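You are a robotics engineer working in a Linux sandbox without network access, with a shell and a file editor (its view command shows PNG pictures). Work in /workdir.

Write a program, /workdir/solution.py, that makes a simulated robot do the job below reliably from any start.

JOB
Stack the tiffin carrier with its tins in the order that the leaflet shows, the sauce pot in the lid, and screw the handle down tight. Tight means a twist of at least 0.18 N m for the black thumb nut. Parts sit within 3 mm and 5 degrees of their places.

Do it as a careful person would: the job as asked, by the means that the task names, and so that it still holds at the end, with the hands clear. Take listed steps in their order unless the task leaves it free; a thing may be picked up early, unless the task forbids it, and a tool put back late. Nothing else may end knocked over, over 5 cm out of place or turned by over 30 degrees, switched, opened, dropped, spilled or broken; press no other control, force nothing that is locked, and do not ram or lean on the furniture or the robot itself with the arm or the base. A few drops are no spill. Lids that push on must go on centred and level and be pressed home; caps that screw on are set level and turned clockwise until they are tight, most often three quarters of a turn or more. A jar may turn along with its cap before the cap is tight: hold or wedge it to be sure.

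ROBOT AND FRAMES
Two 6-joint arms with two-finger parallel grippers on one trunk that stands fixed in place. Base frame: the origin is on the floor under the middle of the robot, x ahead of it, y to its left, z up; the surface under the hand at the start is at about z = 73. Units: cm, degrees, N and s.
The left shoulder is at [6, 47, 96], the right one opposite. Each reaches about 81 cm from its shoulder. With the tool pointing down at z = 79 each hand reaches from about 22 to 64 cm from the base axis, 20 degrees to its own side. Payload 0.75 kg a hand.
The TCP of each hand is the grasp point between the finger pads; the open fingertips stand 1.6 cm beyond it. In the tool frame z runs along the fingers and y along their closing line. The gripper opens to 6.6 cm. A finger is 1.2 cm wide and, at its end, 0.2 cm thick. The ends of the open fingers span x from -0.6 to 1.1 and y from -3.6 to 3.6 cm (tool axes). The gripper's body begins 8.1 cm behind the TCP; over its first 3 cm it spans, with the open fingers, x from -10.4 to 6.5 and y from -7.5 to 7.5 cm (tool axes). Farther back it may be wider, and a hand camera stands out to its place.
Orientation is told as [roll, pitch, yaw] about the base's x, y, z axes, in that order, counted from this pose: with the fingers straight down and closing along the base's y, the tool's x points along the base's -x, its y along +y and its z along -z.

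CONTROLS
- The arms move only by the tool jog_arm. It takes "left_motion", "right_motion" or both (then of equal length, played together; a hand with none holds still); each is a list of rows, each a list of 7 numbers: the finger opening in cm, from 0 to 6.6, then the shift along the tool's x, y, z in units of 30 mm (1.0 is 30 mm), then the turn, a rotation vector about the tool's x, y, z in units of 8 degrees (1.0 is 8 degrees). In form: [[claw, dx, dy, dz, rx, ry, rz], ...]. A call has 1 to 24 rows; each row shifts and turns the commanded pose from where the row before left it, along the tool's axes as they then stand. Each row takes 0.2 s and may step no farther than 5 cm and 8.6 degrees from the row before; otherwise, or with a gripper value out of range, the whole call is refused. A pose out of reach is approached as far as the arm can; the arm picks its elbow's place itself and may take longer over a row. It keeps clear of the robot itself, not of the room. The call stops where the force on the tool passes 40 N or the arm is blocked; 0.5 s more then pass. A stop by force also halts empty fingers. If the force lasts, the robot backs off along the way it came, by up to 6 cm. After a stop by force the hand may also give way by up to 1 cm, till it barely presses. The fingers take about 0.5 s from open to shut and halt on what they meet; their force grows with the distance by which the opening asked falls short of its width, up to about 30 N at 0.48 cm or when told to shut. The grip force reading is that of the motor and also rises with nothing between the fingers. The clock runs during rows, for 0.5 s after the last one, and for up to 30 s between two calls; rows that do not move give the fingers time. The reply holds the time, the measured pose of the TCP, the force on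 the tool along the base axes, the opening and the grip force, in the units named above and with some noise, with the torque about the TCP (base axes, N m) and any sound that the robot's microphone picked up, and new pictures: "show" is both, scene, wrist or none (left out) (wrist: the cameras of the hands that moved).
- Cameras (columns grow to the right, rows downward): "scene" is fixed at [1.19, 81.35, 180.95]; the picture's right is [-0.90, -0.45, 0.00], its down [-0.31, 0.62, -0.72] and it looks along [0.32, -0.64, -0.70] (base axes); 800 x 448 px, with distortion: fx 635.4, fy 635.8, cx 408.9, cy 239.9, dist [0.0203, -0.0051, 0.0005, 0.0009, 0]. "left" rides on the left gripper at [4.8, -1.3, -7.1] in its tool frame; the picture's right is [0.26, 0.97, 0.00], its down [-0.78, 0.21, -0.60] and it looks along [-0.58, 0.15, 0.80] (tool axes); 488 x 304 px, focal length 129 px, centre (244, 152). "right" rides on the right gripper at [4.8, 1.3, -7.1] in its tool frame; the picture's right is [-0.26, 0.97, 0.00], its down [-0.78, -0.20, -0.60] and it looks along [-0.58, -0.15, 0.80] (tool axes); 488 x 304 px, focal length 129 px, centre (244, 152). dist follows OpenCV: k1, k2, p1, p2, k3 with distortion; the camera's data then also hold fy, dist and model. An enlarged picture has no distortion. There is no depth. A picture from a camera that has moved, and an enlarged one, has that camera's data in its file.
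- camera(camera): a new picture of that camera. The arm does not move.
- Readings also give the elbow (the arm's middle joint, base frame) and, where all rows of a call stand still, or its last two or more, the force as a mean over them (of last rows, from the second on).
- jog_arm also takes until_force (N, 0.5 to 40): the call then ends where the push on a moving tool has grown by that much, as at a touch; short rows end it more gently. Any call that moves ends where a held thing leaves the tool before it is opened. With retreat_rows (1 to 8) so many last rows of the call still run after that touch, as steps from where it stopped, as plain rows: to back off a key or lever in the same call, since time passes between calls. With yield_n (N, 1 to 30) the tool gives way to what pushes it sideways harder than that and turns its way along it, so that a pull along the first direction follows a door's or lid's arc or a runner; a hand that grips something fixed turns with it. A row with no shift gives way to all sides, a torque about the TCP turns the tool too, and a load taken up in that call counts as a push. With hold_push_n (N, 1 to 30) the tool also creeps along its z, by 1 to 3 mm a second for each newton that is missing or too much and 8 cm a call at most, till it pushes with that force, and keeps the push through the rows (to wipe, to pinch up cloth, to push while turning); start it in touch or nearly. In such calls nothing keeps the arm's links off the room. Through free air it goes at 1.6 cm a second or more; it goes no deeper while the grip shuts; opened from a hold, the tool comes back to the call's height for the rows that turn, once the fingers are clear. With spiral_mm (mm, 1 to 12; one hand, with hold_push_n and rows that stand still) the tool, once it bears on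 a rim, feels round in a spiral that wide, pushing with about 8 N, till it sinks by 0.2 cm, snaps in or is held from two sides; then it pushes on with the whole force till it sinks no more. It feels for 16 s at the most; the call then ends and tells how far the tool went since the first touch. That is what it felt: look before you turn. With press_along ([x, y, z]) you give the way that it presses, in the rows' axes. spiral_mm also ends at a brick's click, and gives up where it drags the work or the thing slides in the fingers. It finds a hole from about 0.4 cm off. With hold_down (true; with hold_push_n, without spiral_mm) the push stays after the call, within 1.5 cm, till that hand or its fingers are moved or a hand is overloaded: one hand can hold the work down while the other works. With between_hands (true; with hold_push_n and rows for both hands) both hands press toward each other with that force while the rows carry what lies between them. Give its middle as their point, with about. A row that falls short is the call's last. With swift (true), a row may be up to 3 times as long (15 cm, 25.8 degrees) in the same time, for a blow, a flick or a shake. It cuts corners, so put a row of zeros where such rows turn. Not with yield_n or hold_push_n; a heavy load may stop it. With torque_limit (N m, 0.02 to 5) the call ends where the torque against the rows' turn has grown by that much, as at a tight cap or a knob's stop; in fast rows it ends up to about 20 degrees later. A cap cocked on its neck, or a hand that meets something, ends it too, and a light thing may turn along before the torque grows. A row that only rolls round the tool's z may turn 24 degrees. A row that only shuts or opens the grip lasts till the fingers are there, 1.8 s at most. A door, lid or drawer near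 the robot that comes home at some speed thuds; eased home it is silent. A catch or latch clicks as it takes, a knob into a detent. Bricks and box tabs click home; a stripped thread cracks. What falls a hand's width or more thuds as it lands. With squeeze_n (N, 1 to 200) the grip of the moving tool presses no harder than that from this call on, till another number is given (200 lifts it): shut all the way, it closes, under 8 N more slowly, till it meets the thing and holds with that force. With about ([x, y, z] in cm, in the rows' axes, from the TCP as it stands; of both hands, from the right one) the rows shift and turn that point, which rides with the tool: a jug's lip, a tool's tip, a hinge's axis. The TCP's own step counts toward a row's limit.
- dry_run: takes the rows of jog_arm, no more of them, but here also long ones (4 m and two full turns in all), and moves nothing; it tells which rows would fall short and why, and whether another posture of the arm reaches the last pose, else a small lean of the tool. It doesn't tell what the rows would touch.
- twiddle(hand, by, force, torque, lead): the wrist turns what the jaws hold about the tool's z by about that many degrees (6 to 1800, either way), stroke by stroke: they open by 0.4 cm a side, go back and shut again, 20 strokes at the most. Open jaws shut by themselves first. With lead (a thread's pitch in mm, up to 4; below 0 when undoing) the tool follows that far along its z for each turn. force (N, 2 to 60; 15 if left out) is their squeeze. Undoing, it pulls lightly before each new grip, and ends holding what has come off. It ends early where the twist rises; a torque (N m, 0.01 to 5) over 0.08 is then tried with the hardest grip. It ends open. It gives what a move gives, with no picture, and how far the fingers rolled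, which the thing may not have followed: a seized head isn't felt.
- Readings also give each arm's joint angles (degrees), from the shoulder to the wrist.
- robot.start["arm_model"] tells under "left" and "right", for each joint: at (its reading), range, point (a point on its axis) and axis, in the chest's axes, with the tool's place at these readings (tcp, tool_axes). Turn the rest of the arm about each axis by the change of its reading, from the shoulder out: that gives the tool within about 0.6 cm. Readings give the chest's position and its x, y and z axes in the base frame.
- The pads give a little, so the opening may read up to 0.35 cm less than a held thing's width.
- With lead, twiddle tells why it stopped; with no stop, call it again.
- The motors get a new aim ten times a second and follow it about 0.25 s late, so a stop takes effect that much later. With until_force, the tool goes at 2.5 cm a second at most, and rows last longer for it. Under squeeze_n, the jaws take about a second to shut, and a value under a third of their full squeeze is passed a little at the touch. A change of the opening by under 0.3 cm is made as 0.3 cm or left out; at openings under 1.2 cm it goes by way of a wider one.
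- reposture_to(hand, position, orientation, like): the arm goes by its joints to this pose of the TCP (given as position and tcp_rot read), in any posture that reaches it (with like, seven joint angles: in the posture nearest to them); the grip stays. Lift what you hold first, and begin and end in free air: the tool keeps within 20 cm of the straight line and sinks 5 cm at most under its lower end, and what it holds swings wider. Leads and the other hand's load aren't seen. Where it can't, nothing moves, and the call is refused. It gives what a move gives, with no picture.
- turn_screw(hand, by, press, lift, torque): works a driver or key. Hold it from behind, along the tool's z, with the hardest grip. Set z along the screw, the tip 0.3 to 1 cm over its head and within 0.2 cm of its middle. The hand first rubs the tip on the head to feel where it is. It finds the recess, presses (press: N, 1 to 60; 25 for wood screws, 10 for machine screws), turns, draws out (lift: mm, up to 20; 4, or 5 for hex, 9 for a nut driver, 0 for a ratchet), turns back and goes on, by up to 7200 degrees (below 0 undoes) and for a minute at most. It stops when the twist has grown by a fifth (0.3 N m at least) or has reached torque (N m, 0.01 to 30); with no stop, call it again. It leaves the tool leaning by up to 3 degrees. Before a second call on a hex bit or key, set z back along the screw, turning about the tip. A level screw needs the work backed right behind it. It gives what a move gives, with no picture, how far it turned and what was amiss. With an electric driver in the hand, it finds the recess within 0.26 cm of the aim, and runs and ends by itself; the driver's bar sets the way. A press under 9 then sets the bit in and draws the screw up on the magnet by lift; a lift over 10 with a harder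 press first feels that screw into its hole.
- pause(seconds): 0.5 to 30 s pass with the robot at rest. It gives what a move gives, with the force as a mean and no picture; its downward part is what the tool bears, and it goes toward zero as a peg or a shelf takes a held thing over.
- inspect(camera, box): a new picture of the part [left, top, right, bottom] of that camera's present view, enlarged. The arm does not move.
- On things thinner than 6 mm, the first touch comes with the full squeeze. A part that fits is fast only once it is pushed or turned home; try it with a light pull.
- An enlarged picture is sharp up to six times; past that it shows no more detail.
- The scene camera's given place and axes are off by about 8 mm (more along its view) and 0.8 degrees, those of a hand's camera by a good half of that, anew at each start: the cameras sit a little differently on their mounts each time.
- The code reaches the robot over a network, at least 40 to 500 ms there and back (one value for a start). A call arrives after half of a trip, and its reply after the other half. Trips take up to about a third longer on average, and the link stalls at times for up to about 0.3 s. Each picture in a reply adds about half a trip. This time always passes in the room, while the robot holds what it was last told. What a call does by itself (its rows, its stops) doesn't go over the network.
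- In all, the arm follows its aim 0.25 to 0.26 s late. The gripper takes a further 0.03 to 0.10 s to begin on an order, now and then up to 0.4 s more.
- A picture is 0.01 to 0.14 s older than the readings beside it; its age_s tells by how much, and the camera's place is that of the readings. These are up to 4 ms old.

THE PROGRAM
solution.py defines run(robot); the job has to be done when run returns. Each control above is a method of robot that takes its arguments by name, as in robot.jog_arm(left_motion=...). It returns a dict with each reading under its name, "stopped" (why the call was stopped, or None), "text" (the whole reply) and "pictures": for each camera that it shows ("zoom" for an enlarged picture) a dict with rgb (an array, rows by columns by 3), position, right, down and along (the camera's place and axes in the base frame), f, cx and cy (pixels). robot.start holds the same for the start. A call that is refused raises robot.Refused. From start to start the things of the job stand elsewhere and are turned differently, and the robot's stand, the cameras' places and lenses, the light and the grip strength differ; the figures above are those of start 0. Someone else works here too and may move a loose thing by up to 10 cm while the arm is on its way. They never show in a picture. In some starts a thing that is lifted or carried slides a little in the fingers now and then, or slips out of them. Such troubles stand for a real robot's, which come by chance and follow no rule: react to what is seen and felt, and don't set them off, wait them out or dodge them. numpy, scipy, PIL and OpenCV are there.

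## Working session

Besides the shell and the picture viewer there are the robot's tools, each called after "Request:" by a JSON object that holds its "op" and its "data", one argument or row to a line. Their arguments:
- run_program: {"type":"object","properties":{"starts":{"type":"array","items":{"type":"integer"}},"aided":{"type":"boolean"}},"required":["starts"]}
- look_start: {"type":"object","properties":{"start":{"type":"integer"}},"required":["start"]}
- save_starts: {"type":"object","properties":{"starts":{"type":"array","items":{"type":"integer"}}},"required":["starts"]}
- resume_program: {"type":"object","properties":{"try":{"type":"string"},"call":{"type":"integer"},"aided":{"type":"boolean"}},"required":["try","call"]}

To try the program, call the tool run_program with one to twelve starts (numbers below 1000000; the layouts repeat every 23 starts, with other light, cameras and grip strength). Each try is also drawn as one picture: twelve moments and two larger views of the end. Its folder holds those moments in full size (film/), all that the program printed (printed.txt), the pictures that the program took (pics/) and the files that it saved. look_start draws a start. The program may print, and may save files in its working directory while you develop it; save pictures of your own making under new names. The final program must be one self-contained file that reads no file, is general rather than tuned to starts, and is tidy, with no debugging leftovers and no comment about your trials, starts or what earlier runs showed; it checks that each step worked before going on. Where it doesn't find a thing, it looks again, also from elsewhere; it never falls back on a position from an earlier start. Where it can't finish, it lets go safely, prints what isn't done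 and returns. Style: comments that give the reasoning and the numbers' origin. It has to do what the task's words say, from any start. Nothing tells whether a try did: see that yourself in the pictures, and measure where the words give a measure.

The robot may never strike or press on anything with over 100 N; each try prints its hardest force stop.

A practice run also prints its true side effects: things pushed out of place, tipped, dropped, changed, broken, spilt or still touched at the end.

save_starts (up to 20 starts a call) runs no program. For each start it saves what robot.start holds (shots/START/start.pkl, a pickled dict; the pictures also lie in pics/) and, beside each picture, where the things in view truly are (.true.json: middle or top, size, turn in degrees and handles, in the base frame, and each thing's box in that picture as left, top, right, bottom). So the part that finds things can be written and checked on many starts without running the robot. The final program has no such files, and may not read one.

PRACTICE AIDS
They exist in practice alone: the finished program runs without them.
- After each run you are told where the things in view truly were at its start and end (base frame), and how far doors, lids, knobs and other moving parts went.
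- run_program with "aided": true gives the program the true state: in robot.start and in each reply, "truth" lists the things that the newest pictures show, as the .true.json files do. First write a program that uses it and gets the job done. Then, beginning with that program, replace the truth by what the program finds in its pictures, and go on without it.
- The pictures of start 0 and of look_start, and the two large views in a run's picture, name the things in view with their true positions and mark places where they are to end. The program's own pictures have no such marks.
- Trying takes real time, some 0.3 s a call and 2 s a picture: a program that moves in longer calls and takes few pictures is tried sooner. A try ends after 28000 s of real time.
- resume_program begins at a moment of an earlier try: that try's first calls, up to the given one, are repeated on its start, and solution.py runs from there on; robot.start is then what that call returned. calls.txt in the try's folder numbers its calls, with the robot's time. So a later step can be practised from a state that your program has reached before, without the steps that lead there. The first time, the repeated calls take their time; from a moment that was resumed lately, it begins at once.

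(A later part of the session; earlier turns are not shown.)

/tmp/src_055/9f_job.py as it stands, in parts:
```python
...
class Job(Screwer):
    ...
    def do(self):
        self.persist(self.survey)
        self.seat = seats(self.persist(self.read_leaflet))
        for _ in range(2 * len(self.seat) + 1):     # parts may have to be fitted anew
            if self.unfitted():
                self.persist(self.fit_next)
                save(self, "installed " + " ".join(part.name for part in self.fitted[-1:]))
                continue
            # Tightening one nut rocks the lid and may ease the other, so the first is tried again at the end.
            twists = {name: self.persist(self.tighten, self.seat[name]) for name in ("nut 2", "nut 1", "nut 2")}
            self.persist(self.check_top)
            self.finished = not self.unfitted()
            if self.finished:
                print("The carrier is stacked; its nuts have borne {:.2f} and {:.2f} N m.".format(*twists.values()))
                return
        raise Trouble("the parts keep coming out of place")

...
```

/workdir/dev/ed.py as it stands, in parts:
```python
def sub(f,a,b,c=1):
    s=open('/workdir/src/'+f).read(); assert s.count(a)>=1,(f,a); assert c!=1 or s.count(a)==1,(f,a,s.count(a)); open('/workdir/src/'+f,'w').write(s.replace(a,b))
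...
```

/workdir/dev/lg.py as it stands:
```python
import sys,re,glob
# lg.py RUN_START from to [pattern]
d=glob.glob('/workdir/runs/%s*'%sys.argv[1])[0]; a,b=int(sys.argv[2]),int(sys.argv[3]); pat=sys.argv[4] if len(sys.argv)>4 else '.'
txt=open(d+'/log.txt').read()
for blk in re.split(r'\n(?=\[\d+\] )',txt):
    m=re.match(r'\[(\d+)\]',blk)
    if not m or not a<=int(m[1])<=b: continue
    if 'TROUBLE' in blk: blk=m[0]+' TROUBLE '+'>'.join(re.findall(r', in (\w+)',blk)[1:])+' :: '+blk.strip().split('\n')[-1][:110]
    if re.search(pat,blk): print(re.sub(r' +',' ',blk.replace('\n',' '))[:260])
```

```bash
cd /workdir && python dev/lg.py 051_start121 165 330 'zooms|trimmed|plunged|TROUBLE|hold|track'; echo; python dev/lg.py 051_start122 150 290 'zooms|trimmed|plunged|TROUBLE|hold|track'; echo;  python dev/lg.py 051_start130 200 480 'zooms|trimmed|plunged|TROUBLE|SAVED'
```

```text
[166] track red tin 0.95 [0.6 0.93] [0.18 0.01 0.06 0.01 0.28 1.45]
[175] track red tin 0.94 [1.32 1.22 1.3 ] [-0. -0.02 -0.05 -0.94 -0.38 0.33]
[175] hold 3.07 1.1 36.26
[180] track red tin 0.91 [1.28 1.29 1.3 ] [ 0. 0. 0.01 0.17 0.06 -0.14]
[181] zooms [0.71 0.77 0.89] [ 42.73 -14.19 73.8 ] h120.8 t0.0 [0.65 1.18 5.71 0.66 0.9 7.02] 0.62
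[192] trimmed [0.49 0.01 6.6 0.5 0.23 7.82]
[193] plunged [ 0.21 0.67 -3.22 0.22 0.53 -1.43]
[198] track red tin 0.93 [0.66 1.23 1.19] [-0.03 0.04 -0.5 4.44 -0.65 -0.43]
[199] zooms [0.74 0.8 0.89] [ 42.69 -14.15 73.79] h120.8 t0.1 [ 0.05 -0.3 -1.56 0.05 -1.61 -1.47] 5.25
[205] track red tin 0.94 [0.43 1.25 0.86] [ 0. 0.05 0.42 -4.46 -0.07 -0.02]
[205] hold 2.91 0.65 37.12
[210] track red tin 0.9 [1.22 1.25 1.25] [ 0. -0.03 0.01 -0.34 -0.03 0.23]
[211] zooms [0.75 0.75 0.91] [ 42.66 -14.21 73.8 ] h120.6 t0.0 [0.81 1.07 5.56 0.81 0.23 5.73] 0.29
[214] trimmed [-0.17 -0.2 5.82 -0.17 -0. 6. ]
[215] plunged [-0.22 0.06 -2.42 -0.22 0.2 -1.66]
[220] track red tin 0.93 [0.52 1.25 1.14] [-0.01 0.03 -0.08 1.19 -7.73 -0.78]
[221] zooms [0.74 0.8 0.87] [ 42.69 -14.27 73.73] h120.2 t0.9 [ 0.7 4.65 -1.77 1.89 2.24 -20.34] 7.25
[227] track red tin 0.94 [1.28 1.27 1.25] [-0.03 0.02 0.08 -0.92 -0.37 -0.25]
[227] hold 2.2 8.44 36.03
[232] track red tin 0.9 [1.27 1.27 1.28] [-0.01 0.03 -0.01 0.23 0.04 -0.18]
[233] zooms [0.73 0.76 0.89] [ 42.74 -14.22 73.8 ] h120.3 t0.0 [-0.43 2.21 5.08 -0.42 1.07 6.7 ] 1.09
[239] trimmed [-0.22 0.31 6.75 -0.22 0.31 7.48]
[240] plunged [ 0.01 0.13 -3.37 0.01 0.63 -2.07]
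[245] track red tin 0.94 [0.66 1.25 1.28] [ 0.05 0. -0.1 1.51 -6.51 0.09]
[246] zooms [0.79 0.79 0.82] [ 42.66 -14.21 73.75] h121.1 t0.3 [ -0.04 -2.05 0.37 0.9 -0.7 -16.22] 6.3
[252] track red tin 0.96 [1.21 1.31 1.3 ] [-0.07 0.02 0.11 -1.26 -0.83 -0.87]
[252] hold 0.81 16.08 34.45
[252] TROUBLE fit_next>thread>line_up>check_hold :: <run_path>.Trouble: the red tin has slid too far in the fingers
[260] track red tin 0.95 [0.92 0.91] [-0.03 -0.04 0.1 0.29 0.67 0.46]
[275] track red tin 0.95 [0.77 0.92] [ 0.12 -0.04 0.09 -0.34 0.59 1.34]
[283] track red tin 0.91 [1.27 1.28 1.27] [ 0.01 0.01 -0.05 -0.55 -0.86 -0.37]
[283] hold 2.94 1.02 36.31
[288] track red tin 0.92 [1.28 1.3 1.31] [-0.01 -0.03 0.02 -0.2 0.4 0.47]
[289] zooms [0.86 0.75 0.9 ] [ 42.68 -14.26 73.8 ] h122.2 t0.0 [0.85 2.07 5.17 0.86 0.99 6.24] 0.65
[290] trimmed [-0.03 -0.07 5.54 -0.02 -0.2 6.65]
[291] plunged [-0.1 -0.15 -3.01 -0.1 -0.35 -1.6 ]
[296] track red tin 0.91 [0.88 1.31 1.31] [ 0.01 0.02 -0.06 0.06 5.68 0.47]
[297] zooms [0.92 0.82 0.91] [ 42.67 -14.28 73.73] h122.0 t0.3 [ -0.55 -0.31 -18.29 0.29 0.78 -2.58] 6.1
[303] track red tin 0.9 [1.26 1.24 1.25] [ 0.03 -0.03 0.07 -0.45 1.07 0.11]
[303] hold 3.16 6.73 34.45
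[308] track red tin 0.92 [1.3 1.32 1.31] [ 0. 0. -0.01 0.07 0.15 0.2 ]
[309] zooms [0.86 0.75 0.93] [ 42.59 -14.22 73.8 ] h122.9 t0.0 [0.19 1.34 6.4 0.2 1.94 7.34] 0.78
[311] trimmed [-0.17 0.31 6.5 -0.17 -0.18 7.76]
[312] plunged [-0.22 0.79 -3.51 -0.21 0.66 -1.87]
[317] track red tin 0.88 [0.85 1.26 1.26] [ 0.04 0.04 -0.06 0. 2.8 0.5 ]
[318] zooms [0.91 0.77 0.89] [ 42.52 -14.31 73.76] h122.4 t0.6 [ -0.8 1.24 -16.19 -0.51 1.91 -6.95] 3.9
[327] track red tin 0.92 [1.35 1.37 1.24] [ 0.01 0.03 0.07 -0.02 1.86 0.31]

[158] track red tin 0.92 [1.28 1.27 1.29] [ 0.01 0.05 -0.07 -0.25 -0.93 -0.54]
[158] hold 3.17 1.15 38.17
[163] track red tin 0.93 [1.28 1.28 1.29] [ 0. 0. -0.02 0.1 -0.44 -0.22]
[164] zooms [0.72 0.77 0.9 ] [ 42.35 -14.5 73.8 ] h121.1 t0.0 [0.18 1.57 5.95 0.19 0.14 6.53] 0.79
[169] trimmed [-0.07 -0.36 7.64 -0.07 -0.36 7.35]
[170] plunged [ 0.2 0.52 -1.12 0.2 0.27 -0.85]
[175] track red tin 0.91 [0.81 1.24 1.22] [ 0.02 0.02 -0.15 1.37 -7.15 0.03]
[176] zooms [0.74 0.8 0.89] [ 42.33 -14.49 73.83] h120.9 t0.3 [ -0.45 1.23 -2.76 0.62 0.11 -20.52] 6.93
[182] track red tin 0.93 [1.29 1.23 1.27] [-0.05 0.01 0.14 -1.14 -0.19 -0.3 ]
[182] hold 2.22 8.12 37.83
[188] track red tin 0.93 [1.32 1.32 1.31] [-0. 0.01 0. 0.29 -0.19 -0.18]
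[189] zooms [0.73 0.82 0.87] [ 42.23 -14.54 73.8 ] h121.0 t0.0 [-0.14 1.41 6.66 -0.14 0.44 6.86] 0.82
[195] trimmed [-0.01 0.36 7.89 -0.01 0.44 7.43]
[196] plunged [ 0.62 -0.27 -1.15 0.62 -0.51 -1.32]
[201] track red tin 0.9 [0.6 1.24 1.22] [ 0.06 -0.01 -0.12 1.38 -7.46 0.3 ]
[202] zooms [0.74 0.82 0.84] [ 42.22 -14.64 73.73] h121.4 t0.5 [ -0.21 -1.01 -0.56 0.97 0.4 -19.15] 7.07
[208] track red tin 0.92 [1.26 1.27 1.27] [-0.07 0.01 0.1 -1.58 -1.09 -0.96]
[208] hold 0.66 16.43 35.75
[208] TROUBLE fit_next>thread>line_up>check_hold :: <run_path>.Trouble: the red tin has slid too far in the fingers
[215] track red tin 0.97 [0.95 0.95] [-0.01 -0.02 0.07 -0.17 0.11 -0.07]
[231] track red tin 0.95 [0.37 0.91] [ 0.27 0.04 -0.05 -0.45 -0.26 2.6 ]
[239] track red tin 0.92 [1.34 1.31 1.04] [-0.01 0.03 -0.04 -0.25 -0.34 -0.21]
[239] hold 3.16 1.06 38.41
[244] track red tin 0.89 [1.26 1.29 1.31] [-0. 0. -0.01 -0.13 -0.12 -0. ]
[245] zooms [0.76 0.87 0.86] [ 42.39 -14.34 73.81] h119.8 t0.1 [-0.1 0.25 4.75 -0.07 -2.09 2.52] 0.87
[251] trimmed [-0.41 0.31 5.07 -0.41 0.08 4.22]
[252] plunged [-0.18 -1. -3.11 -0.17 -1.5 -4.56]
[257] track red tin 0.9 [0.91 1.21 1.27] [ 0.02 0.03 -0.16 1.58 -6.4 -0.22]
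[258] zooms [0.78 0.88 0.88] [ 42.32 -14.32 73.81] h120.2 t0.3 [ -0.27 0.68 -17.03 0.52 0.96 -1.76] 5.95
[264] track red tin 0.88 [1.27 1.27 1.28] [-0.02 0.01 0.15 -0.92 -0.41 -0.39]
[264] hold 2.42 6.96 37.96
[269] track red tin 0.87 [1.3 1.29 1.29] [-0.01 -0. 0.01 0.07 0.02 -0.07]
[270] zooms [0.75 0.94 0.89] [ 42.22 -14.57 73.79] h121.1 t0.0 [-0.87 0.22 8.94 -0.86 1.82 7.88] 0.67
[276] trimmed [ 0.05 -0.41 9.19 0.06 0.43 8.2 ]
[277] plunged [-0.3 -0.94 -1.48 -0.29 -0.26 -3.06]
[282] track red tin 0.87 [1.32 1.32 1.29] [-0. 0.02 -0.03 -0.05 -0.02 0.21]
[283] zooms [0.92 0.93 0.9 ] [ 42.23 -14.6 73.74] h121.0 t0.4 [ -0.24 0.04 -9.26 -0.23 0.53 -10.23] 1.26

[224] zooms [0.63 0.8 0.87] [ 46.03 -15.38 73.79] h120.7 t0.0 [0.28 1.65 5.54 0.29 2.26 6.65] 0.5
[228] trimmed [0.38 0.17 6.53 0.38 0.16 7.56]
[229] plunged [ 0.5 0.61 -1.15 0.51 0.46 0.06]
[235] zooms [0.82 0.66 0.87] [ 45.98 -15.37 73.77] h121.2 t0.7 [ 0.8 1.36 -15.87 0.83 3.93 -14.25] 0.88
[252] zooms [0.9 0.87 0.87] [ 46.04 -15.26 73.81] h121.1 t0.1 [ 0.44 -0.23 -118.06 0.44 -0.84 -119.2 ] 0.56
[252] SAVED installed red tin
[277] zooms [0.67 0.72 0.96] [ 45.88 -14.82 73.8 ] h121.2 t0.1 [-1.03 -1.14 7.32 -1.03 -1.81 6.76] 0.19
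[284] trimmed [ 0.35 0.23 8.71 0.37 -0. 6.37]
[285] plunged [ 0.32 -0.21 1.17 0.33 -0.58 -1.01]
[291] zooms [0.64 0.84 0.77] [ 45.76 -14.67 73.89] h121.5 t0.7 [-0.51 0.65 -2.04 -0.5 0.1 -0.65] 4.4
[304] zooms [0.69 0.78 0.97] [ 45.85 -14.83 73.8 ] h120.8 t0.1 [-1.85 1.82 7.44 -1.8 -1.96 6.89] 1.05
[313] trimmed [-0.32 0.04 7.73 -0.29 -0.07 4.78]
[314] plunged [-1.84 0.21 -0.26 -1.83 0.45 -2.47]
[320] zooms [0.67 0.81 0.9 ] [ 45.74 -14.98 73.79] h121.1 t1.8 [-3.43 -0.39 0.21 -3.41 1.64 -1.69] 2.8
[333] zooms [0.7 0.77 0.97] [ 45.86 -14.76 73.8 ] h120.4 t0.1 [-1.44 2.52 6.43 -1.4 -0.6 6.47] 0.53
[341] trimmed [ 0. -0.48 8.27 0.01 -0.41 6.48]
[342] plunged [-0.09 0.75 0.04 -0.09 0.91 -0.99]
[348] zooms [0.67 0.82 0.75] [ 45.78 -14.43 73.9 ] h119.6 t1.0 [-3.08 0.82 -4.31 -3.07 1.81 -2.33] 4.24
[360] zooms [0.67 0.74 0.96] [ 45.76 -14.72 73.8 ] h119.5 t0.0 [ 0.4 2.44 5.97 0.48 -2.25 4.62] 0.9
[363] trimmed [0.11 0.22 5.29 0.13 0.16 2.86]
[364] plunged [ 0.24 0.22 0.76 0.26 0.22 -1.31]
[370] zooms [0.67 0.83 0.9 ] [ 45.75 -14.63 73.86] h118.9 t0.3 [-0.55 -0.5 -1.16 -0.55 -0.26 -0.57] 4.04
[384] zooms [0.66 0.72 0.98] [ 45.85 -14.92 73.79] h120.3 t0.1 [ 0.54 1.33 6.45 0.57 -1.46 5.1 ] 0.78
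[387] trimmed [-0.17 0.37 7.47 -0.15 -0.19 5.25]
[388] plunged [-0.9 -0.02 0.06 -0.89 -0.51 -1.7 ]
[394] zooms [0.68 0.78 0.84] [ 45.76 -14.69 73.9 ] h120.3 t1.0 [-2.71 -0.6 -2.84 -2.71 0.28 -1.66] 2.95
[395] TROUBLE fit_next>thread :: <run_path>.Trouble: the white tin would not go on
[433] zooms [0.65 0.66 0.96] [ 45.94 -15.27 73.79] h120.1 t0.0 [0.76 0.87 5.95 0.76 1.81 6.18] 0.38
[437] trimmed [-0.18 -0.19 6.17 -0.17 -0.37 7.6 ]
[438] plunged [ 0.44 -0.12 -5.28 0.45 -0.37 -3.39]
[444] zooms [0.83 0.83 0.97] [ 45.94 -15.24 73.75] h120.0 t0.3 [ -0.34 -0.06 -12.5 -0.32 0.07 -10.08] 1.32
[459] zooms [0.98 0.94 0.92] [ 46.08 -15.1 73.8 ] h119.9 t0.1 [ -0.54 0.18 -81.6 -0.54 0.37 -81.79] 0.09
[459] SAVED installed white tin
```

Request:
{"op": "save_starts", "data": {
  "starts": [300,301,302,303,304,305,306,307,308,309,310,311,312,313,314,315,316,317,318,319]
}}

```text
shots/300: start.pkl, pics/000_scene.true.json, pics/000_right.true.json, pics/000_left.true.json
shots/301: start.pkl, pics/000_scene.true.json, pics/000_right.true.json, pics/000_left.true.json
shots/302: start.pkl, pics/000_scene.true.json, pics/000_right.true.json, pics/000_left.true.json
shots/303: start.pkl, pics/000_scene.true.json, pics/000_right.true.json, pics/000_left.true.json
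shots/304: start.pkl, pics/000_scene.true.json, pics/000_right.true.json, pics/000_left.true.json
shots/305: start.pkl, pics/000_scene.true.json, pics/000_right.true.json, pics/000_left.true.json
shots/306: start.pkl, pics/000_scene.true.json, pics/000_right.true.json, pics/000_left.true.json
shots/307: start.pkl, pics/000_scene.true.json, pics/000_right.true.json, pics/000_left.true.json
shots/308: start.pkl, pics/000_scene.true.json, pics/000_right.true.json, pics/000_left.true.json
shots/309: start.pkl, pics/000_scene.true.json, pics/000_right.true.json, pics/000_left.true.json
shots/310: start.pkl, pics/000_scene.true.json, pics/000_right.true.json, pics/000_left.true.json
shots/311: start.pkl, pics/000_scene.true.json, pics/000_right.true.json, pics/000_left.true.json
shots/312: start.pkl, pics/000_scene.true.json, pics/000_right.true.json, pics/000_left.true.json
shots/313: start.pkl, pics/000_scene.true.json, pics/000_right.true.json, pics/000_left.true.json
shots/314: start.pkl, pics/000_scene.true.json, pics/000_right.true.json, pics/000_left.true.json
shots/315: start.pkl, pics/000_scene.true.json, pics/000_right.true.json, pics/000_left.true.json
shots/316: start.pkl, pics/000_scene.true.json, pics/000_right.true.json, pics/000_left.true.json
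shots/317: start.pkl, pics/000_scene.true.json, pics/000_right.true.json, pics/000_left.true.json
shots/318: start.pkl, pics/000_scene.true.json, pics/000_right.true.json, pics/000_left.true.json
shots/319: start.pkl, pics/000_scene.true.json, pics/000_right.true.json, pics/000_left.true.json
```

Request:
{"op": "save_starts", "data": {
  "starts": [320,321,322,323,324,325,326,327,328,329,330,331,332,333,334,335,336,337,143,137]
}}

```text
shots/320: start.pkl, pics/000_scene.true.json, pics/000_right.true.json, pics/000_left.true.json
shots/321: start.pkl, pics/000_scene.true.json, pics/000_right.true.json, pics/000_left.true.json
shots/322: start.pkl, pics/000_scene.true.json, pics/000_right.true.json, pics/000_left.true.json
shots/323: start.pkl, pics/000_scene.true.json, pics/000_right.true.json, pics/000_left.true.json
shots/324: start.pkl, pics/000_scene.true.json, pics/000_right.true.json, pics/000_left.true.json
shots/325: start.pkl, pics/000_scene.true.json, pics/000_right.true.json, pics/000_left.true.json
shots/326: start.pkl, pics/000_scene.true.json, pics/000_right.true.json, pics/000_left.true.json
shots/327: start.pkl, pics/000_scene.true.json, pics/000_right.true.json, pics/000_left.true.json
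shots/328: start.pkl, pics/000_scene.true.json, pics/000_right.true.json, pics/000_left.true.json
shots/329: start.pkl, pics/000_scene.true.json, pics/000_right.true.json, pics/000_left.true.json
shots/330: start.pkl, pics/000_scene.true.json, pics/000_right.true.json, pics/000_left.true.json
shots/331: start.pkl, pics/000_scene.true.json, pics/000_right.true.json, pics/000_left.true.json
shots/332: start.pkl, pics/000_scene.true.json, pics/000_right.true.json, pics/000_left.true.json
shots/333: start.pkl, pics/000_scene.true.json, pics/000_right.true.json, pics/000_left.true.json
shots/334: start.pkl, pics/000_scene.true.json, pics/000_right.true.json, pics/000_left.true.json
shots/335: start.pkl, pics/000_scene.true.json, pics/000_right.true.json, pics/000_left.true.json
shots/336: start.pkl, pics/000_scene.true.json, pics/000_right.true.json, pics/000_left.true.json
shots/337: start.pkl, pics/000_scene.true.json, pics/000_right.true.json, pics/000_left.true.json
shots/143: start.pkl, pics/000_scene.true.json, pics/000_right.true.json, pics/000_left.true.json
shots/137: start.pkl, pics/000_scene.true.json, pics/000_right.true.json, pics/000_left.true.json
```

```bash
cd /workdir && python - <<'E'
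import cv2,numpy as np
rows=[]
for s in list(range(300,338))+[143,137]:
    o=[]
    for cam in ('left','right'):
        im=cv2.imread(f'shots/{s}/pics/000_{cam}.png'); g0=cv2.cvtColor(im,cv2.COLOR_BGR2GRAY).astype(np.float32); g=cv2.GaussianBlur(g0,(0,0),.5)
        a=np.hypot(cv2.Sobel(g,-1,1,0),cv2.Sobel(g,-1,0,1)); h=cv2.GaussianBlur(g,(0,0),1.5); b=np.hypot(cv2.Sobel(h,-1,1,0),cv2.Sobel(h,-1,0,1))
        noise=np.median(np.abs(g0-cv2.blur(g0,(3,3))))
        o+=[round(float(np.percentile(a,99.7)/np.percentile(b,99.7)),2),int(np.percentile(g0,75)),round(float(noise),2)]
    rows.append((s,s%23,*o))
for r in sorted(rows,key=lambda r:min(r[2],r[5])): print(r)
E
```

```text
(143, 5, 1.46, 163, 0.78, 1.91, 182, 1.33)
(320, 21, 1.49, 157, 1.56, 1.89, 150, 0.56)
(311, 12, 2.13, 172, 1.44, 1.56, 154, 1.0)
(332, 10, 1.89, 164, 1.22, 1.56, 160, 0.67)
(319, 20, 1.93, 128, 0.56, 1.57, 149, 1.0)
(309, 10, 1.78, 144, 0.89, 1.58, 143, 1.11)
(337, 15, 1.58, 149, 1.33, 1.67, 126, 1.0)
(137, 22, 1.58, 126, 0.78, 1.97, 163, 0.89)
(300, 1, 1.59, 135, 0.56, 2.12, 142, 0.89)
(316, 17, 1.61, 152, 1.11, 1.71, 189, 1.22)
(315, 16, 2.04, 163, 1.33, 1.63, 164, 0.89)
(328, 6, 1.81, 147, 0.78, 1.64, 163, 1.11)
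(336, 14, 1.73, 133, 1.33, 1.68, 145, 1.44)
(323, 1, 2.07, 145, 0.67, 1.69, 158, 0.67)
(329, 7, 1.69, 130, 0.89, 1.88, 144, 1.0)
(334, 12, 1.69, 146, 0.67, 1.71, 165, 0.89)
(321, 22, 1.85, 117, 0.89, 1.7, 138, 0.78)
(312, 13, 1.71, 145, 0.67, 1.79, 133, 0.78)
(317, 18, 2.12, 132, 0.67, 1.71, 161, 0.89)
(318, 19, 1.76, 140, 1.33, 1.71, 143, 0.67)
(333, 11, 1.72, 133, 0.78, 1.94, 152, 0.56)
(310, 11, 1.73, 166, 0.67, 1.8, 175, 0.78)
(330, 8, 2.09, 126, 1.22, 1.74, 142, 0.67)
(304, 5, 1.75, 144, 1.11, 1.87, 146, 1.44)
(327, 5, 1.84, 133, 0.67, 1.75, 140, 0.44)
(302, 3, 1.76, 133, 0.89, 1.96, 147, 1.11)
(301, 2, 1.77, 135, 0.89, 2.05, 143, 0.78)
(306, 7, 1.78, 139, 1.11, 1.79, 140, 1.0)
(331, 9, 1.79, 183, 1.22, 2.19, 172, 1.44)
(324, 2, 1.8, 146, 1.11, 1.83, 139, 1.11)
(305, 6, 1.94, 133, 1.44, 1.81, 155, 1.0)
(335, 13, 1.95, 150, 0.89, 1.81, 202, 1.22)
(307, 8, 1.82, 142, 1.44, 1.87, 156, 0.56)
(313, 14, 1.83, 129, 0.67, 1.82, 164, 1.33)
(314, 15, 1.82, 114, 1.22, 2.03, 119, 1.56)
(326, 4, 1.83, 146, 1.11, 1.87, 146, 0.78)
(308, 9, 1.86, 125, 0.67, 1.87, 136, 0.56)
(325, 3, 1.9, 150, 0.89, 2.01, 150, 1.11)
(303, 4, 1.96, 158, 1.44, 1.97, 168, 1.0)
(322, 0, 1.97, 133, 0.67, 2.11, 166, 0.78)
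```

```bash
cd /workdir && python - <<'E'
exec(open('/workdir/dev/ed.py').read())
sub('9f_job.py','range(2 * len(self.seat) + 1):     # parts','range(3 * len(self.seat)):     # parts')
E
python dev/clean.py /tmp/solution_next.py; bash dev/mk.sh util.py full.py; python -m py_compile solution.py && echo ok
```

```text
unused arg lines eye 276
undefined []
2395 lines
ok
```

Request:
{"op": "run_program", "data": {
  "starts": [143,320,311,332,319,337,300,316,315,328,336,314]
}}

```text
start 143: the program ran to its end; ended at 1351 s after 1031 calls; force stops 0; side effects: none; picture: runs/068_start143/film.png
truly, at the start (base frame, cm): green enamel tin middle [38.0, -26.8, 75.6], turned -90.0 degrees; red enamel tin middle [53.5, 14.2, 75.6], turned -90.0 degrees; white enamel tin middle [53.5, -26.8, 75.6], turned -90.0 degrees; yellow enamel tin middle [32.9, 17.9, 75.6], turned 98.0 degrees; carrier lid middle [51.8, 36.0, 74.6], turned -157.0 degrees; orange sauce pot middle [37.8, 34.1, 75.1], turned -163.0 degrees; carrier handle middle [51.4, -48.8, 76.4], turned -21.0 degrees; black thumb nut middle [37.8, -45.9, 74.8], turned 65.0 degrees; black thumb nut middle [32.9, -45.1, 74.8], turned -177.0 degrees; carrier frame middle [47.5, -6.3, 83.0], turned -90.0 degrees; blue prep board middle [44.5, -6.3, 73.4], turned -90.0 degrees; tiffin leaflet middle [74.8, -8.6, 86.3], turned -91.0 degrees
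truly, at the end (base frame, cm): green enamel tin middle [43.3, -13.1, 76.3], turned -57.0 degrees; red enamel tin middle [43.3, -13.2, 79.9], turned -57.0 degrees; white enamel tin middle [43.3, -13.1, 83.5], turned 123.0 degrees; yellow enamel tin middle [43.3, -13.1, 87.1], turned -57.0 degrees; carrier lid middle [43.3, -13.2, 89.7], turned 123.0 degrees; orange sauce pot middle [43.3, -13.1, 90.7], turned 101.0 degrees; carrier handle middle [43.3, -13.1, 92.3], turned 123.0 degrees; black thumb nut middle [47.3, -19.4, 91.2], turned 97.0 degrees; black thumb nut middle [39.4, -6.9, 91.2], turned -168.0 degrees
The carrier is stacked; its nuts have borne 0.44 and 0.26 N m.
calls 1031 real 2057 sim 1350.7

start 320: the program ran to its end; ended at 1744 s after 1583 calls; force stops 0; side effects: none; picture: runs/068_start320/film.png
truly, at the start (base frame, cm): green enamel tin middle [31.9, -19.3, 75.6], turned 101.0 degrees; red enamel tin middle [53.5, 14.2, 75.6], turned -90.0 degrees; white enamel tin middle [55.9, -43.7, 75.6], turned 131.0 degrees; yellow enamel tin middle [38.0, 14.2, 75.6], turned -90.0 degrees; carrier lid middle [45.5, 34.6, 74.6], turned 154.0 degrees; orange sauce pot middle [30.8, 38.7, 74.9], turned -169.0 degrees; carrier handle middle [34.8, -44.8, 76.4], turned 8.0 degrees; black thumb nut middle [31.5, -38.0, 74.8], turned -122.0 degrees; black thumb nut middle [35.2, -54.0, 74.0], turned 14.0 degrees; carrier frame middle [47.5, -6.3, 83.0], turned -90.0 degrees; blue prep board middle [44.5, -6.3, 73.4], turned -90.0 degrees; tiffin leaflet middle [76.1, -8.1, 86.3], turned -82.0 degrees
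truly, at the end (base frame, cm): green enamel tin middle [44.0, -13.6, 76.3], turned -59.0 degrees; red enamel tin middle [44.1, -13.5, 79.9], turned 121.0 degrees; white enamel tin middle [44.1, -13.5, 83.5], turned 121.0 degrees; yellow enamel tin middle [44.1, -13.5, 87.1], turned -59.0 degrees; carrier lid middle [44.1, -13.5, 89.7], turned 121.0 degrees; orange sauce pot middle [44.1, -13.5, 90.7], turned 72.0 degrees; carrier handle middle [44.0, -13.5, 92.3], turned 121.0 degrees; black thumb nut middle [40.2, -7.2, 91.2], turned 141.0 degrees; black thumb nut middle [47.9, -19.8, 91.2], turned -141.0 degrees
Trouble: the red tin would not go on
Trouble: the red tin would not go on
Trouble: the red tin would not go on
The carrier is stacked; its nuts have borne 0.47 and 0.27 N m.
calls 1583 real 2654 sim 1744.4

start 311: the program ran to its end; ended at 1207 s after 791 calls; force stops 0; side effects: none; picture: runs/068_start311/film.png
truly, at the start (base frame, cm): green enamel tin middle [40.3, -30.2, 75.6], turned 83.0 degrees; red enamel tin middle [58.5, 14.2, 75.6], turned -90.0 degrees; white enamel tin middle [56.3, -44.8, 75.6], turned 89.0 degrees; yellow enamel tin middle [40.5, 15.5, 75.6], turned -172.0 degrees; carrier lid middle [53.3, 34.1, 74.6], turned 116.0 degrees; orange sauce pot middle [33.2, 35.6, 75.1], turned 89.0 degrees; carrier handle middle [40.7, -53.1, 74.0], turned 1.0 degrees; black thumb nut middle [35.7, -10.9, 74.8], turned 37.0 degrees; black thumb nut middle [62.4, -21.2, 74.8], turned 149.0 degrees; blue prep board middle [49.5, -6.3, 73.4], turned -90.0 degrees; carrier frame middle [52.5, -6.3, 83.0], turned -90.0 degrees
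truly, at the end (base frame, cm): green enamel tin middle [48.0, -17.4, 76.4], turned 117.0 degrees; red enamel tin middle [48.1, -17.5, 80.0], turned -63.0 degrees; white enamel tin middle [47.9, -17.4, 83.6], turned 117.0 degrees; yellow enamel tin middle [48.1, -17.5, 87.2], turned 117.0 degrees; carrier lid middle [48.0, -17.4, 90.5], turned 117.0 degrees; orange sauce pot middle [32.8, -29.7, 76.0], turned 83.0 degrees; carrier handle middle [37.3, -11.0, 88.2], turned 2.0 degrees; black thumb nut middle [35.7, -10.9, 74.8], turned 37.0 degrees; black thumb nut middle [35.9, -27.5, 74.8], turned 74.0 degrees
Trouble: the handle is not where it was
Trouble: the handle could not be taken
Trouble: the handle could not be taken
Trouble: the handle could not be taken
Trouble: the handle could not be taken
Trouble: the handle could not be taken
Giving up: six tries at one step have failed
Not done: fitting the handle, fitting the nut 1, fitting the nut 2, tightening the nuts.
calls 791 real 1574 sim 1207.0

start 332: the program ran to its end; ended at 1632 s after 1220 calls; force stops 0; side effects: none; picture: runs/068_start332/film.png
truly, at the start (base frame, cm): green enamel tin middle [48.0, -26.8, 75.6], turned -90.0 degrees; red enamel tin middle [61.0, 15.2, 75.6], turned -89.0 degrees; white enamel tin middle [63.5, -26.8, 75.6], turned -90.0 degrees; yellow enamel tin middle [43.1, 16.4, 75.6], turned -52.0 degrees; carrier lid middle [62.4, 37.9, 74.6], turned -13.0 degrees; orange sauce pot middle [38.6, 32.5, 75.1], turned -111.0 degrees; carrier handle middle [57.8, -47.1, 76.1], turned -103.0 degrees; black thumb nut middle [68.4, -47.0, 74.8], turned -25.0 degrees; black thumb nut middle [35.0, -41.4, 74.3], turned 90.0 degrees; blue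 prep board middle [54.5, -6.3, 73.4], turned -90.0 degrees; carrier frame middle [57.5, -6.3, 83.0], turned -90.0 degrees
truly, at the end (base frame, cm): green enamel tin middle [47.1, -16.8, 76.3], turned 119.0 degrees; red enamel tin middle [47.1, -16.8, 79.9], turned -61.0 degrees; white enamel tin middle [47.1, -16.8, 83.5], turned -61.0 degrees; yellow enamel tin middle [47.1, -16.8, 87.1], turned -61.0 degrees; carrier lid middle [47.1, -16.8, 89.7], turned -61.0 degrees; orange sauce pot middle [47.2, -16.9, 90.7], turned -114.0 degrees; carrier handle middle [47.2, -16.8, 92.3], turned -61.0 degrees; black thumb nut middle [43.5, -10.4, 91.2], turned -149.0 degrees; black thumb nut middle [50.7, -23.3, 91.2], turned 117.0 degrees
Trouble: the right arm stopped: stopped in row 7 (right hand): the held thing left the tool; the commanded pose is now the measured one
The carrier is stacked; its nuts have borne 0.34 and 0.27 N m.
calls 1220 real 2450 sim 1632.3

start 319: the program ran to its end; ended at 1421 s after 1097 calls; force stops 0; side effects: none; picture: runs/068_start319/film.png
truly, at the start (base frame, cm): green enamel tin middle [43.0, -26.8, 75.6], turned -90.0 degrees; red enamel tin middle [57.6, 14.7, 75.6], turned 105.0 degrees; white enamel tin middle [58.5, -26.8, 75.6], turned -90.0 degrees; yellow enamel tin middle [43.0, 14.2, 75.6], turned -90.0 degrees; carrier lid middle [54.9, 38.6, 74.5], turned -122.0 degrees; orange sauce pot middle [38.7, 29.7, 75.1], turned 116.0 degrees; carrier handle middle [32.3, -46.5, 76.1], turned 77.0 degrees; black thumb nut middle [48.7, -48.4, 74.8], turned -80.0 degrees; black thumb nut middle [55.5, -49.7, 74.8], turned -169.0 degrees; blue prep board middle [49.5, -6.3, 73.4], turned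 -90.0 degrees; carrier frame middle [52.5, -6.3, 83.0], turned -90.0 degrees
truly, at the end (base frame, cm): green enamel tin middle [41.0, -11.0, 76.3], turned -48.0 degrees; red enamel tin middle [41.0, -11.0, 79.9], turned 132.0 degrees; white enamel tin middle [41.0, -10.9, 83.5], turned -48.0 degrees; yellow enamel tin middle [41.0, -10.9, 87.1], turned -48.0 degrees; carrier lid middle [41.0, -10.9, 89.7], turned -48.0 degrees; orange sauce pot middle [41.0, -10.8, 90.7], turned 128.0 degrees; carrier handle middle [40.9, -11.0, 92.3], turned -48.0 degrees; black thumb nut middle [36.1, -5.4, 91.2], turned 110.0 degrees; black thumb nut middle [45.9, -16.4, 91.2], turned 143.0 degrees
Trouble: the lid is not where it was
The carrier is stacked; its nuts have borne 0.34 and 0.26 N m.
calls 1097 real 2014 sim 1421.0

start 337: the program ran to its end; ended at 840 s after 596 calls; force stops 0; side effects: none; picture: runs/068_start337/film.png
truly, at the start (base frame, cm): green enamel tin middle [38.0, -26.8, 75.6], turned -90.0 degrees; red enamel tin middle [43.8, 15.1, 75.6], turned 166.0 degrees; white enamel tin middle [53.5, -26.8, 75.6], turned -90.0 degrees; yellow enamel tin middle [35.0, -3.7, 75.6], turned -91.0 degrees; carrier lid middle [57.2, 35.7, 74.6], turned 78.0 degrees; orange sauce pot middle [28.2, 22.6, 75.1], turned -167.0 degrees; carrier handle middle [28.3, -28.5, 76.4], turned -87.0 degrees; black thumb nut middle [28.6, -44.0, 74.8], turned 135.0 degrees; black thumb nut middle [41.9, -48.8, 74.8], turned -8.0 degrees; carrier frame middle [47.5, -6.3, 83.0], turned -90.0 degrees; blue prep board middle [44.5, -6.3, 73.4], turned -90.0 degrees
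truly, at the end (base frame, cm): green enamel tin middle [45.8, -15.5, 76.4], turned -60.0 degrees; red enamel tin middle [45.8, -15.6, 80.0], turned 120.0 degrees; white enamel tin middle [45.8, -15.5, 83.6], turned -60.0 degrees; yellow enamel tin middle [45.8, -15.5, 87.2], turned -60.0 degrees; carrier lid middle [45.8, -15.5, 89.8], turned 120.0 degrees; orange sauce pot middle [38.8, -20.3, 75.1], turned -138.0 degrees; carrier handle middle [28.3, -28.5, 76.4], turned -87.0 degrees; black thumb nut middle [28.6, -44.0, 74.8], turned 135.0 degrees; black thumb nut middle [41.9, -48.8, 74.8], turned -8.0 degrees
Trouble: the right arm stopped: stopped in row 6 (right hand): the held thing left the tool; the commanded pose is now the measured one
Trouble: the left arm stopped: stopped in row 19 (left hand): the held thing left the tool; the commanded pose is now the measured one
Trouble: the right arm stopped: stopped in row 20 (right hand): the held thing left the tool; the commanded pose is now the measured one
Trouble: the fingers missed the pot
Trouble: the pot is not where it was
Trouble: the right arm stopped: stopped in row 3 (right hand): the held thing left the tool; the commanded pose is now the measured one
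Trouble: the pot is not where it was
Trouble: the pot is not where it was
Giving up: six tries at one step have failed
Not done: fitting the pot, fitting the handle, fitting the nut 1, fitting the nut 2, tightening the nuts.
calls 596 real 1083 sim 839.8

start 300: the program ran to its end; ended at 1767 s after 1171 calls; force stops 0; side effects: none; picture: runs/068_start300/film.png
truly, at the start (base frame, cm): green enamel tin middle [32.2, -30.6, 75.6], turned 66.0 degrees; red enamel tin middle [53.5, 14.2, 75.6], turned -90.0 degrees; white enamel tin middle [53.5, -26.8, 75.6], turned -90.0 degrees; yellow enamel tin middle [35.8, 15.9, 75.6], turned 16.0 degrees; carrier lid middle [52.4, 39.7, 74.4], turned -72.0 degrees; orange sauce pot middle [30.9, 29.7, 75.1], turned 9.0 degrees; carrier handle middle [55.8, -46.2, 76.4], turned 62.0 degrees; black thumb nut middle [38.3, -10.3, 74.8], turned -53.0 degrees; black thumb nut middle [47.9, -38.1, 74.8], turned 9.0 degrees; carrier frame middle [47.5, -6.3, 83.0], turned -90.0 degrees; blue prep board middle [44.5, -6.3, 73.4], turned -90.0 degrees; tiffin leaflet middle [77.1, -10.7, 86.3], turned -94.0 degrees
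truly, at the end (base frame, cm): green enamel tin middle [43.5, -13.8, 76.3], turned -60.0 degrees; red enamel tin middle [43.6, -13.8, 79.9], turned 120.0 degrees; white enamel tin middle [43.5, -13.9, 83.5], turned 120.0 degrees; yellow enamel tin middle [43.6, -13.9, 87.1], turned -60.0 degrees; carrier lid middle [43.5, -13.9, 89.7], turned -59.0 degrees; orange sauce pot middle [43.6, -13.8, 90.7], turned 22.0 degrees; carrier handle middle [43.5, -13.8, 92.3], turned 120.0 degrees; black thumb nut middle [47.3, -20.2, 91.2], turned 136.0 degrees; black thumb nut middle [39.8, -7.5, 91.2], turned -113.0 degrees
Trouble: the red tin has slid too far in the fingers
The carrier is stacked; its nuts have borne 0.44 and 0.27 N m.
calls 1171 real 2590 sim 1767.2

start 316: the program ran to its end; ended at 1726 s after 1123 calls; force stops 0; side effects: none; picture: runs/068_start316/film.png
truly, at the start (base frame, cm): green enamel tin middle [33.0, -31.8, 75.6], turned -90.0 degrees; red enamel tin middle [48.5, 9.2, 75.6], turned -90.0 degrees; white enamel tin middle [48.5, -31.8, 75.6], turned -90.0 degrees; yellow enamel tin middle [33.0, 9.2, 75.6], turned -90.0 degrees; carrier lid middle [37.8, 29.4, 74.6], turned 149.0 degrees; orange sauce pot middle [23.0, 4.2, 75.1], turned 42.0 degrees; carrier handle middle [28.2, -46.7, 76.4], turned -20.0 degrees; black thumb nut middle [20.9, -35.2, 74.3], turned -94.0 degrees; black thumb nut middle [33.7, -57.2, 74.0], turned -83.0 degrees; carrier frame middle [42.5, -11.3, 83.0], turned -90.0 degrees; blue prep board middle [39.5, -11.3, 73.4], turned -90.0 degrees; tiffin leaflet middle [70.9, -14.7, 86.3], turned -92.0 degrees
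truly, at the end (base frame, cm): green enamel tin middle [42.5, -14.5, 76.3], turned 122.0 degrees; red enamel tin middle [42.4, -14.4, 79.9], turned 122.0 degrees; white enamel tin middle [42.5, -14.5, 83.5], turned 122.0 degrees; yellow enamel tin middle [42.5, -14.5, 87.1], turned 121.0 degrees; carrier lid middle [42.5, -14.5, 89.7], turned -58.0 degrees; orange sauce pot middle [42.4, -14.6, 90.7], turned -41.0 degrees; carrier handle middle [42.6, -14.5, 92.3], turned 122.0 degrees; black thumb nut middle [46.3, -20.8, 91.2], turned 156.0 degrees; black thumb nut middle [38.6, -8.2, 91.2], turned -133.0 degrees
Trouble: the green tin is not where it was
Trouble: the left arm stopped: stopped in row 4 (left hand): the held thing left the tool; the commanded pose is now the measured one
The carrier is stacked; its nuts have borne 0.27 and 0.26 N m.
calls 1123 real 2647 sim 1725.5

start 315: the program ran to its end; ended at 1827 s after 1136 calls; force stops 0; side effects: none; picture: runs/068_start315/film.png
truly, at the start (base frame, cm): green enamel tin middle [37.9, -28.5, 75.6], turned 0.0 degrees; red enamel tin middle [53.5, 14.2, 75.6], turned -90.0 degrees; white enamel tin middle [53.5, -26.8, 75.6], turned -90.0 degrees; yellow enamel tin middle [32.5, 7.2, 75.6], turned -109.0 degrees; carrier lid middle [52.7, 35.1, 74.6], turned -49.0 degrees; orange sauce pot middle [31.8, 27.5, 75.1], turned 105.0 degrees; carrier handle middle [53.2, -43.8, 76.4], turned -176.0 degrees; black thumb nut middle [32.3, -37.7, 74.8], turned 28.0 degrees; black thumb nut middle [47.1, -52.1, 74.3], turned 167.0 degrees; carrier frame middle [47.5, -6.3, 83.0], turned -90.0 degrees; blue prep board middle [44.5, -6.3, 73.4], turned -90.0 degrees
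truly, at the end (base frame, cm): green enamel tin middle [42.3, -15.3, 76.3], turned 118.0 degrees; red enamel tin middle [42.3, -15.3, 79.9], turned -62.0 degrees; white enamel tin middle [42.3, -15.4, 83.5], turned 118.0 degrees; yellow enamel tin middle [42.4, -15.4, 87.1], turned 118.0 degrees; carrier lid middle [42.3, -15.3, 89.7], turned -62.0 degrees; orange sauce pot middle [42.3, -15.2, 90.7], turned -99.0 degrees; carrier handle middle [42.4, -15.3, 92.3], turned -62.0 degrees; black thumb nut middle [38.8, -8.8, 91.2], turned -107.0 degrees; black thumb nut middle [45.9, -21.8, 91.2], turned 97.0 degrees
Trouble: the right arm stopped: stopped in row 7 (right hand): the held thing left the tool; the commanded pose is now the measured one
The carrier is stacked; its nuts have borne 0.40 and 0.28 N m.
calls 1136 real 2536 sim 1826.8

start 328: the program ran to its end; ended at 1659 s after 1064 calls; force stops 0; side effects: none; picture: runs/068_start328/film.png
truly, at the start (base frame, cm): green enamel tin middle [33.0, -26.8, 75.6], turned -90.0 degrees; red enamel tin middle [48.4, 12.5, 75.6], turned -93.0 degrees; white enamel tin middle [48.3, -29.3, 75.6], turned 71.0 degrees; yellow enamel tin middle [27.5, 6.5, 75.6], turned 89.0 degrees; carrier lid middle [50.4, 32.7, 74.6], turned 23.0 degrees; orange sauce pot middle [28.1, 30.1, 75.1], turned -89.0 degrees; carrier handle middle [42.0, -49.3, 76.4], turned -15.0 degrees; black thumb nut middle [26.9, -40.5, 74.8], turned 151.0 degrees; black thumb nut middle [39.8, -42.9, 74.8], turned 132.0 degrees; carrier frame middle [42.5, -6.3, 83.0], turned -90.0 degrees; blue prep board middle [39.5, -6.3, 73.4], turned -90.0 degrees; tiffin leaflet middle [70.7, -7.9, 86.3], turned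 -87.0 degrees
truly, at the end (base frame, cm): green enamel tin middle [42.8, -14.4, 76.3], turned 122.0 degrees; red enamel tin middle [42.8, -14.4, 79.9], turned 122.0 degrees; white enamel tin middle [42.8, -14.4, 83.5], turned -58.0 degrees; yellow enamel tin middle [42.8, -14.4, 87.1], turned -58.0 degrees; carrier lid middle [42.8, -14.4, 89.7], turned -58.0 degrees; orange sauce pot middle [42.8, -14.3, 90.7], turned -119.0 degrees; carrier handle middle [42.8, -14.3, 92.3], turned 122.0 degrees; black thumb nut middle [46.8, -20.6, 91.2], turned -123.0 degrees; black thumb nut middle [38.9, -8.1, 91.2], turned -50.0 degrees
Trouble: the red tin is not where it was
The carrier is stacked; its nuts have borne 0.33 and 0.28 N m.
calls 1064 real 2331 sim 1659.2

start 336: the program ran to its end; ended at 1356 s after 1118 calls; force stops 0; side effects: none; picture: runs/068_start336/film.png
truly, at the start (base frame, cm): green enamel tin middle [31.2, -19.1, 75.6], turned 96.0 degrees; red enamel tin middle [53.5, 14.2, 75.6], turned -90.0 degrees; white enamel tin middle [53.5, -26.8, 75.6], turned -90.0 degrees; yellow enamel tin middle [31.9, 10.9, 75.6], turned -115.0 degrees; carrier lid middle [58.4, 37.2, 74.6], turned -105.0 degrees; orange sauce pot middle [36.6, 27.1, 75.1], turned -156.0 degrees; carrier handle middle [57.0, -44.6, 76.4], turned 53.0 degrees; black thumb nut middle [45.9, -47.7, 74.8], turned -155.0 degrees; black thumb nut middle [39.9, -42.1, 74.8], turned 56.0 degrees; carrier frame middle [47.5, -6.3, 83.0], turned -90.0 degrees; blue prep board middle [44.5, -6.3, 73.4], turned -90.0 degrees; tiffin leaflet middle [76.7, -12.6, 86.3], turned -97.0 degrees
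truly, at the end (base frame, cm): green enamel tin middle [43.3, -14.0, 76.3], turned -58.0 degrees; red enamel tin middle [43.4, -13.9, 79.9], turned -58.0 degrees; white enamel tin middle [43.3, -13.9, 83.5], turned 122.0 degrees; yellow enamel tin middle [43.3, -13.9, 87.1], turned 122.0 degrees; carrier lid middle [43.3, -13.9, 89.7], turned 122.0 degrees; orange sauce pot middle [43.3, -13.9, 90.7], turned 117.0 degrees; carrier handle middle [43.2, -14.0, 92.3], turned 122.0 degrees; black thumb nut middle [39.4, -7.6, 91.2], turned 86.0 degrees; black thumb nut middle [47.2, -20.2, 91.2], turned -108.0 degrees
The carrier is stacked; its nuts have borne 0.38 and 0.30 N m.
calls 1118 real 2106 sim 1355.5

start 314: the program ran to its end; ended at 1266 s after 973 calls; force stops 0; side effects: none; picture: runs/068_start314/film.png
truly, at the start (base frame, cm): green enamel tin middle [38.0, -26.8, 75.6], turned -90.0 degrees; red enamel tin middle [43.8, 15.1, 75.6], turned 166.0 degrees; white enamel tin middle [53.5, -26.8, 75.6], turned -90.0 degrees; yellow enamel tin middle [35.0, -3.7, 75.6], turned -91.0 degrees; carrier lid middle [57.2, 35.7, 74.6], turned 78.0 degrees; orange sauce pot middle [28.2, 22.6, 75.1], turned -167.0 degrees; carrier handle middle [28.3, -28.5, 76.4], turned -87.0 degrees; black thumb nut middle [28.6, -44.0, 74.8], turned 135.0 degrees; black thumb nut middle [41.9, -48.8, 74.8], turned -8.0 degrees; carrier frame middle [47.5, -6.3, 83.0], turned -90.0 degrees; blue prep board middle [44.5, -6.3, 73.4], turned -90.0 degrees
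truly, at the end (base frame, cm): green enamel tin middle [45.3, -16.1, 76.3], turned 117.0 degrees; red enamel tin middle [45.2, -16.0, 79.9], turned 116.0 degrees; white enamel tin middle [45.2, -16.0, 83.5], turned -64.0 degrees; yellow enamel tin middle [45.2, -16.0, 87.1], turned -64.0 degrees; carrier lid middle [45.2, -16.1, 89.7], turned -64.0 degrees; orange sauce pot middle [45.2, -16.0, 90.7], turned 112.0 degrees; carrier handle middle [45.2, -16.0, 92.3], turned -64.0 degrees; black thumb nut middle [48.5, -22.7, 91.2], turned -154.0 degrees; black thumb nut middle [42.0, -9.4, 91.2], turned 178.0 degrees
The carrier is stacked; its nuts have borne 0.34 and 0.26 N m.
calls 973 real 1925 sim 1266.3
```

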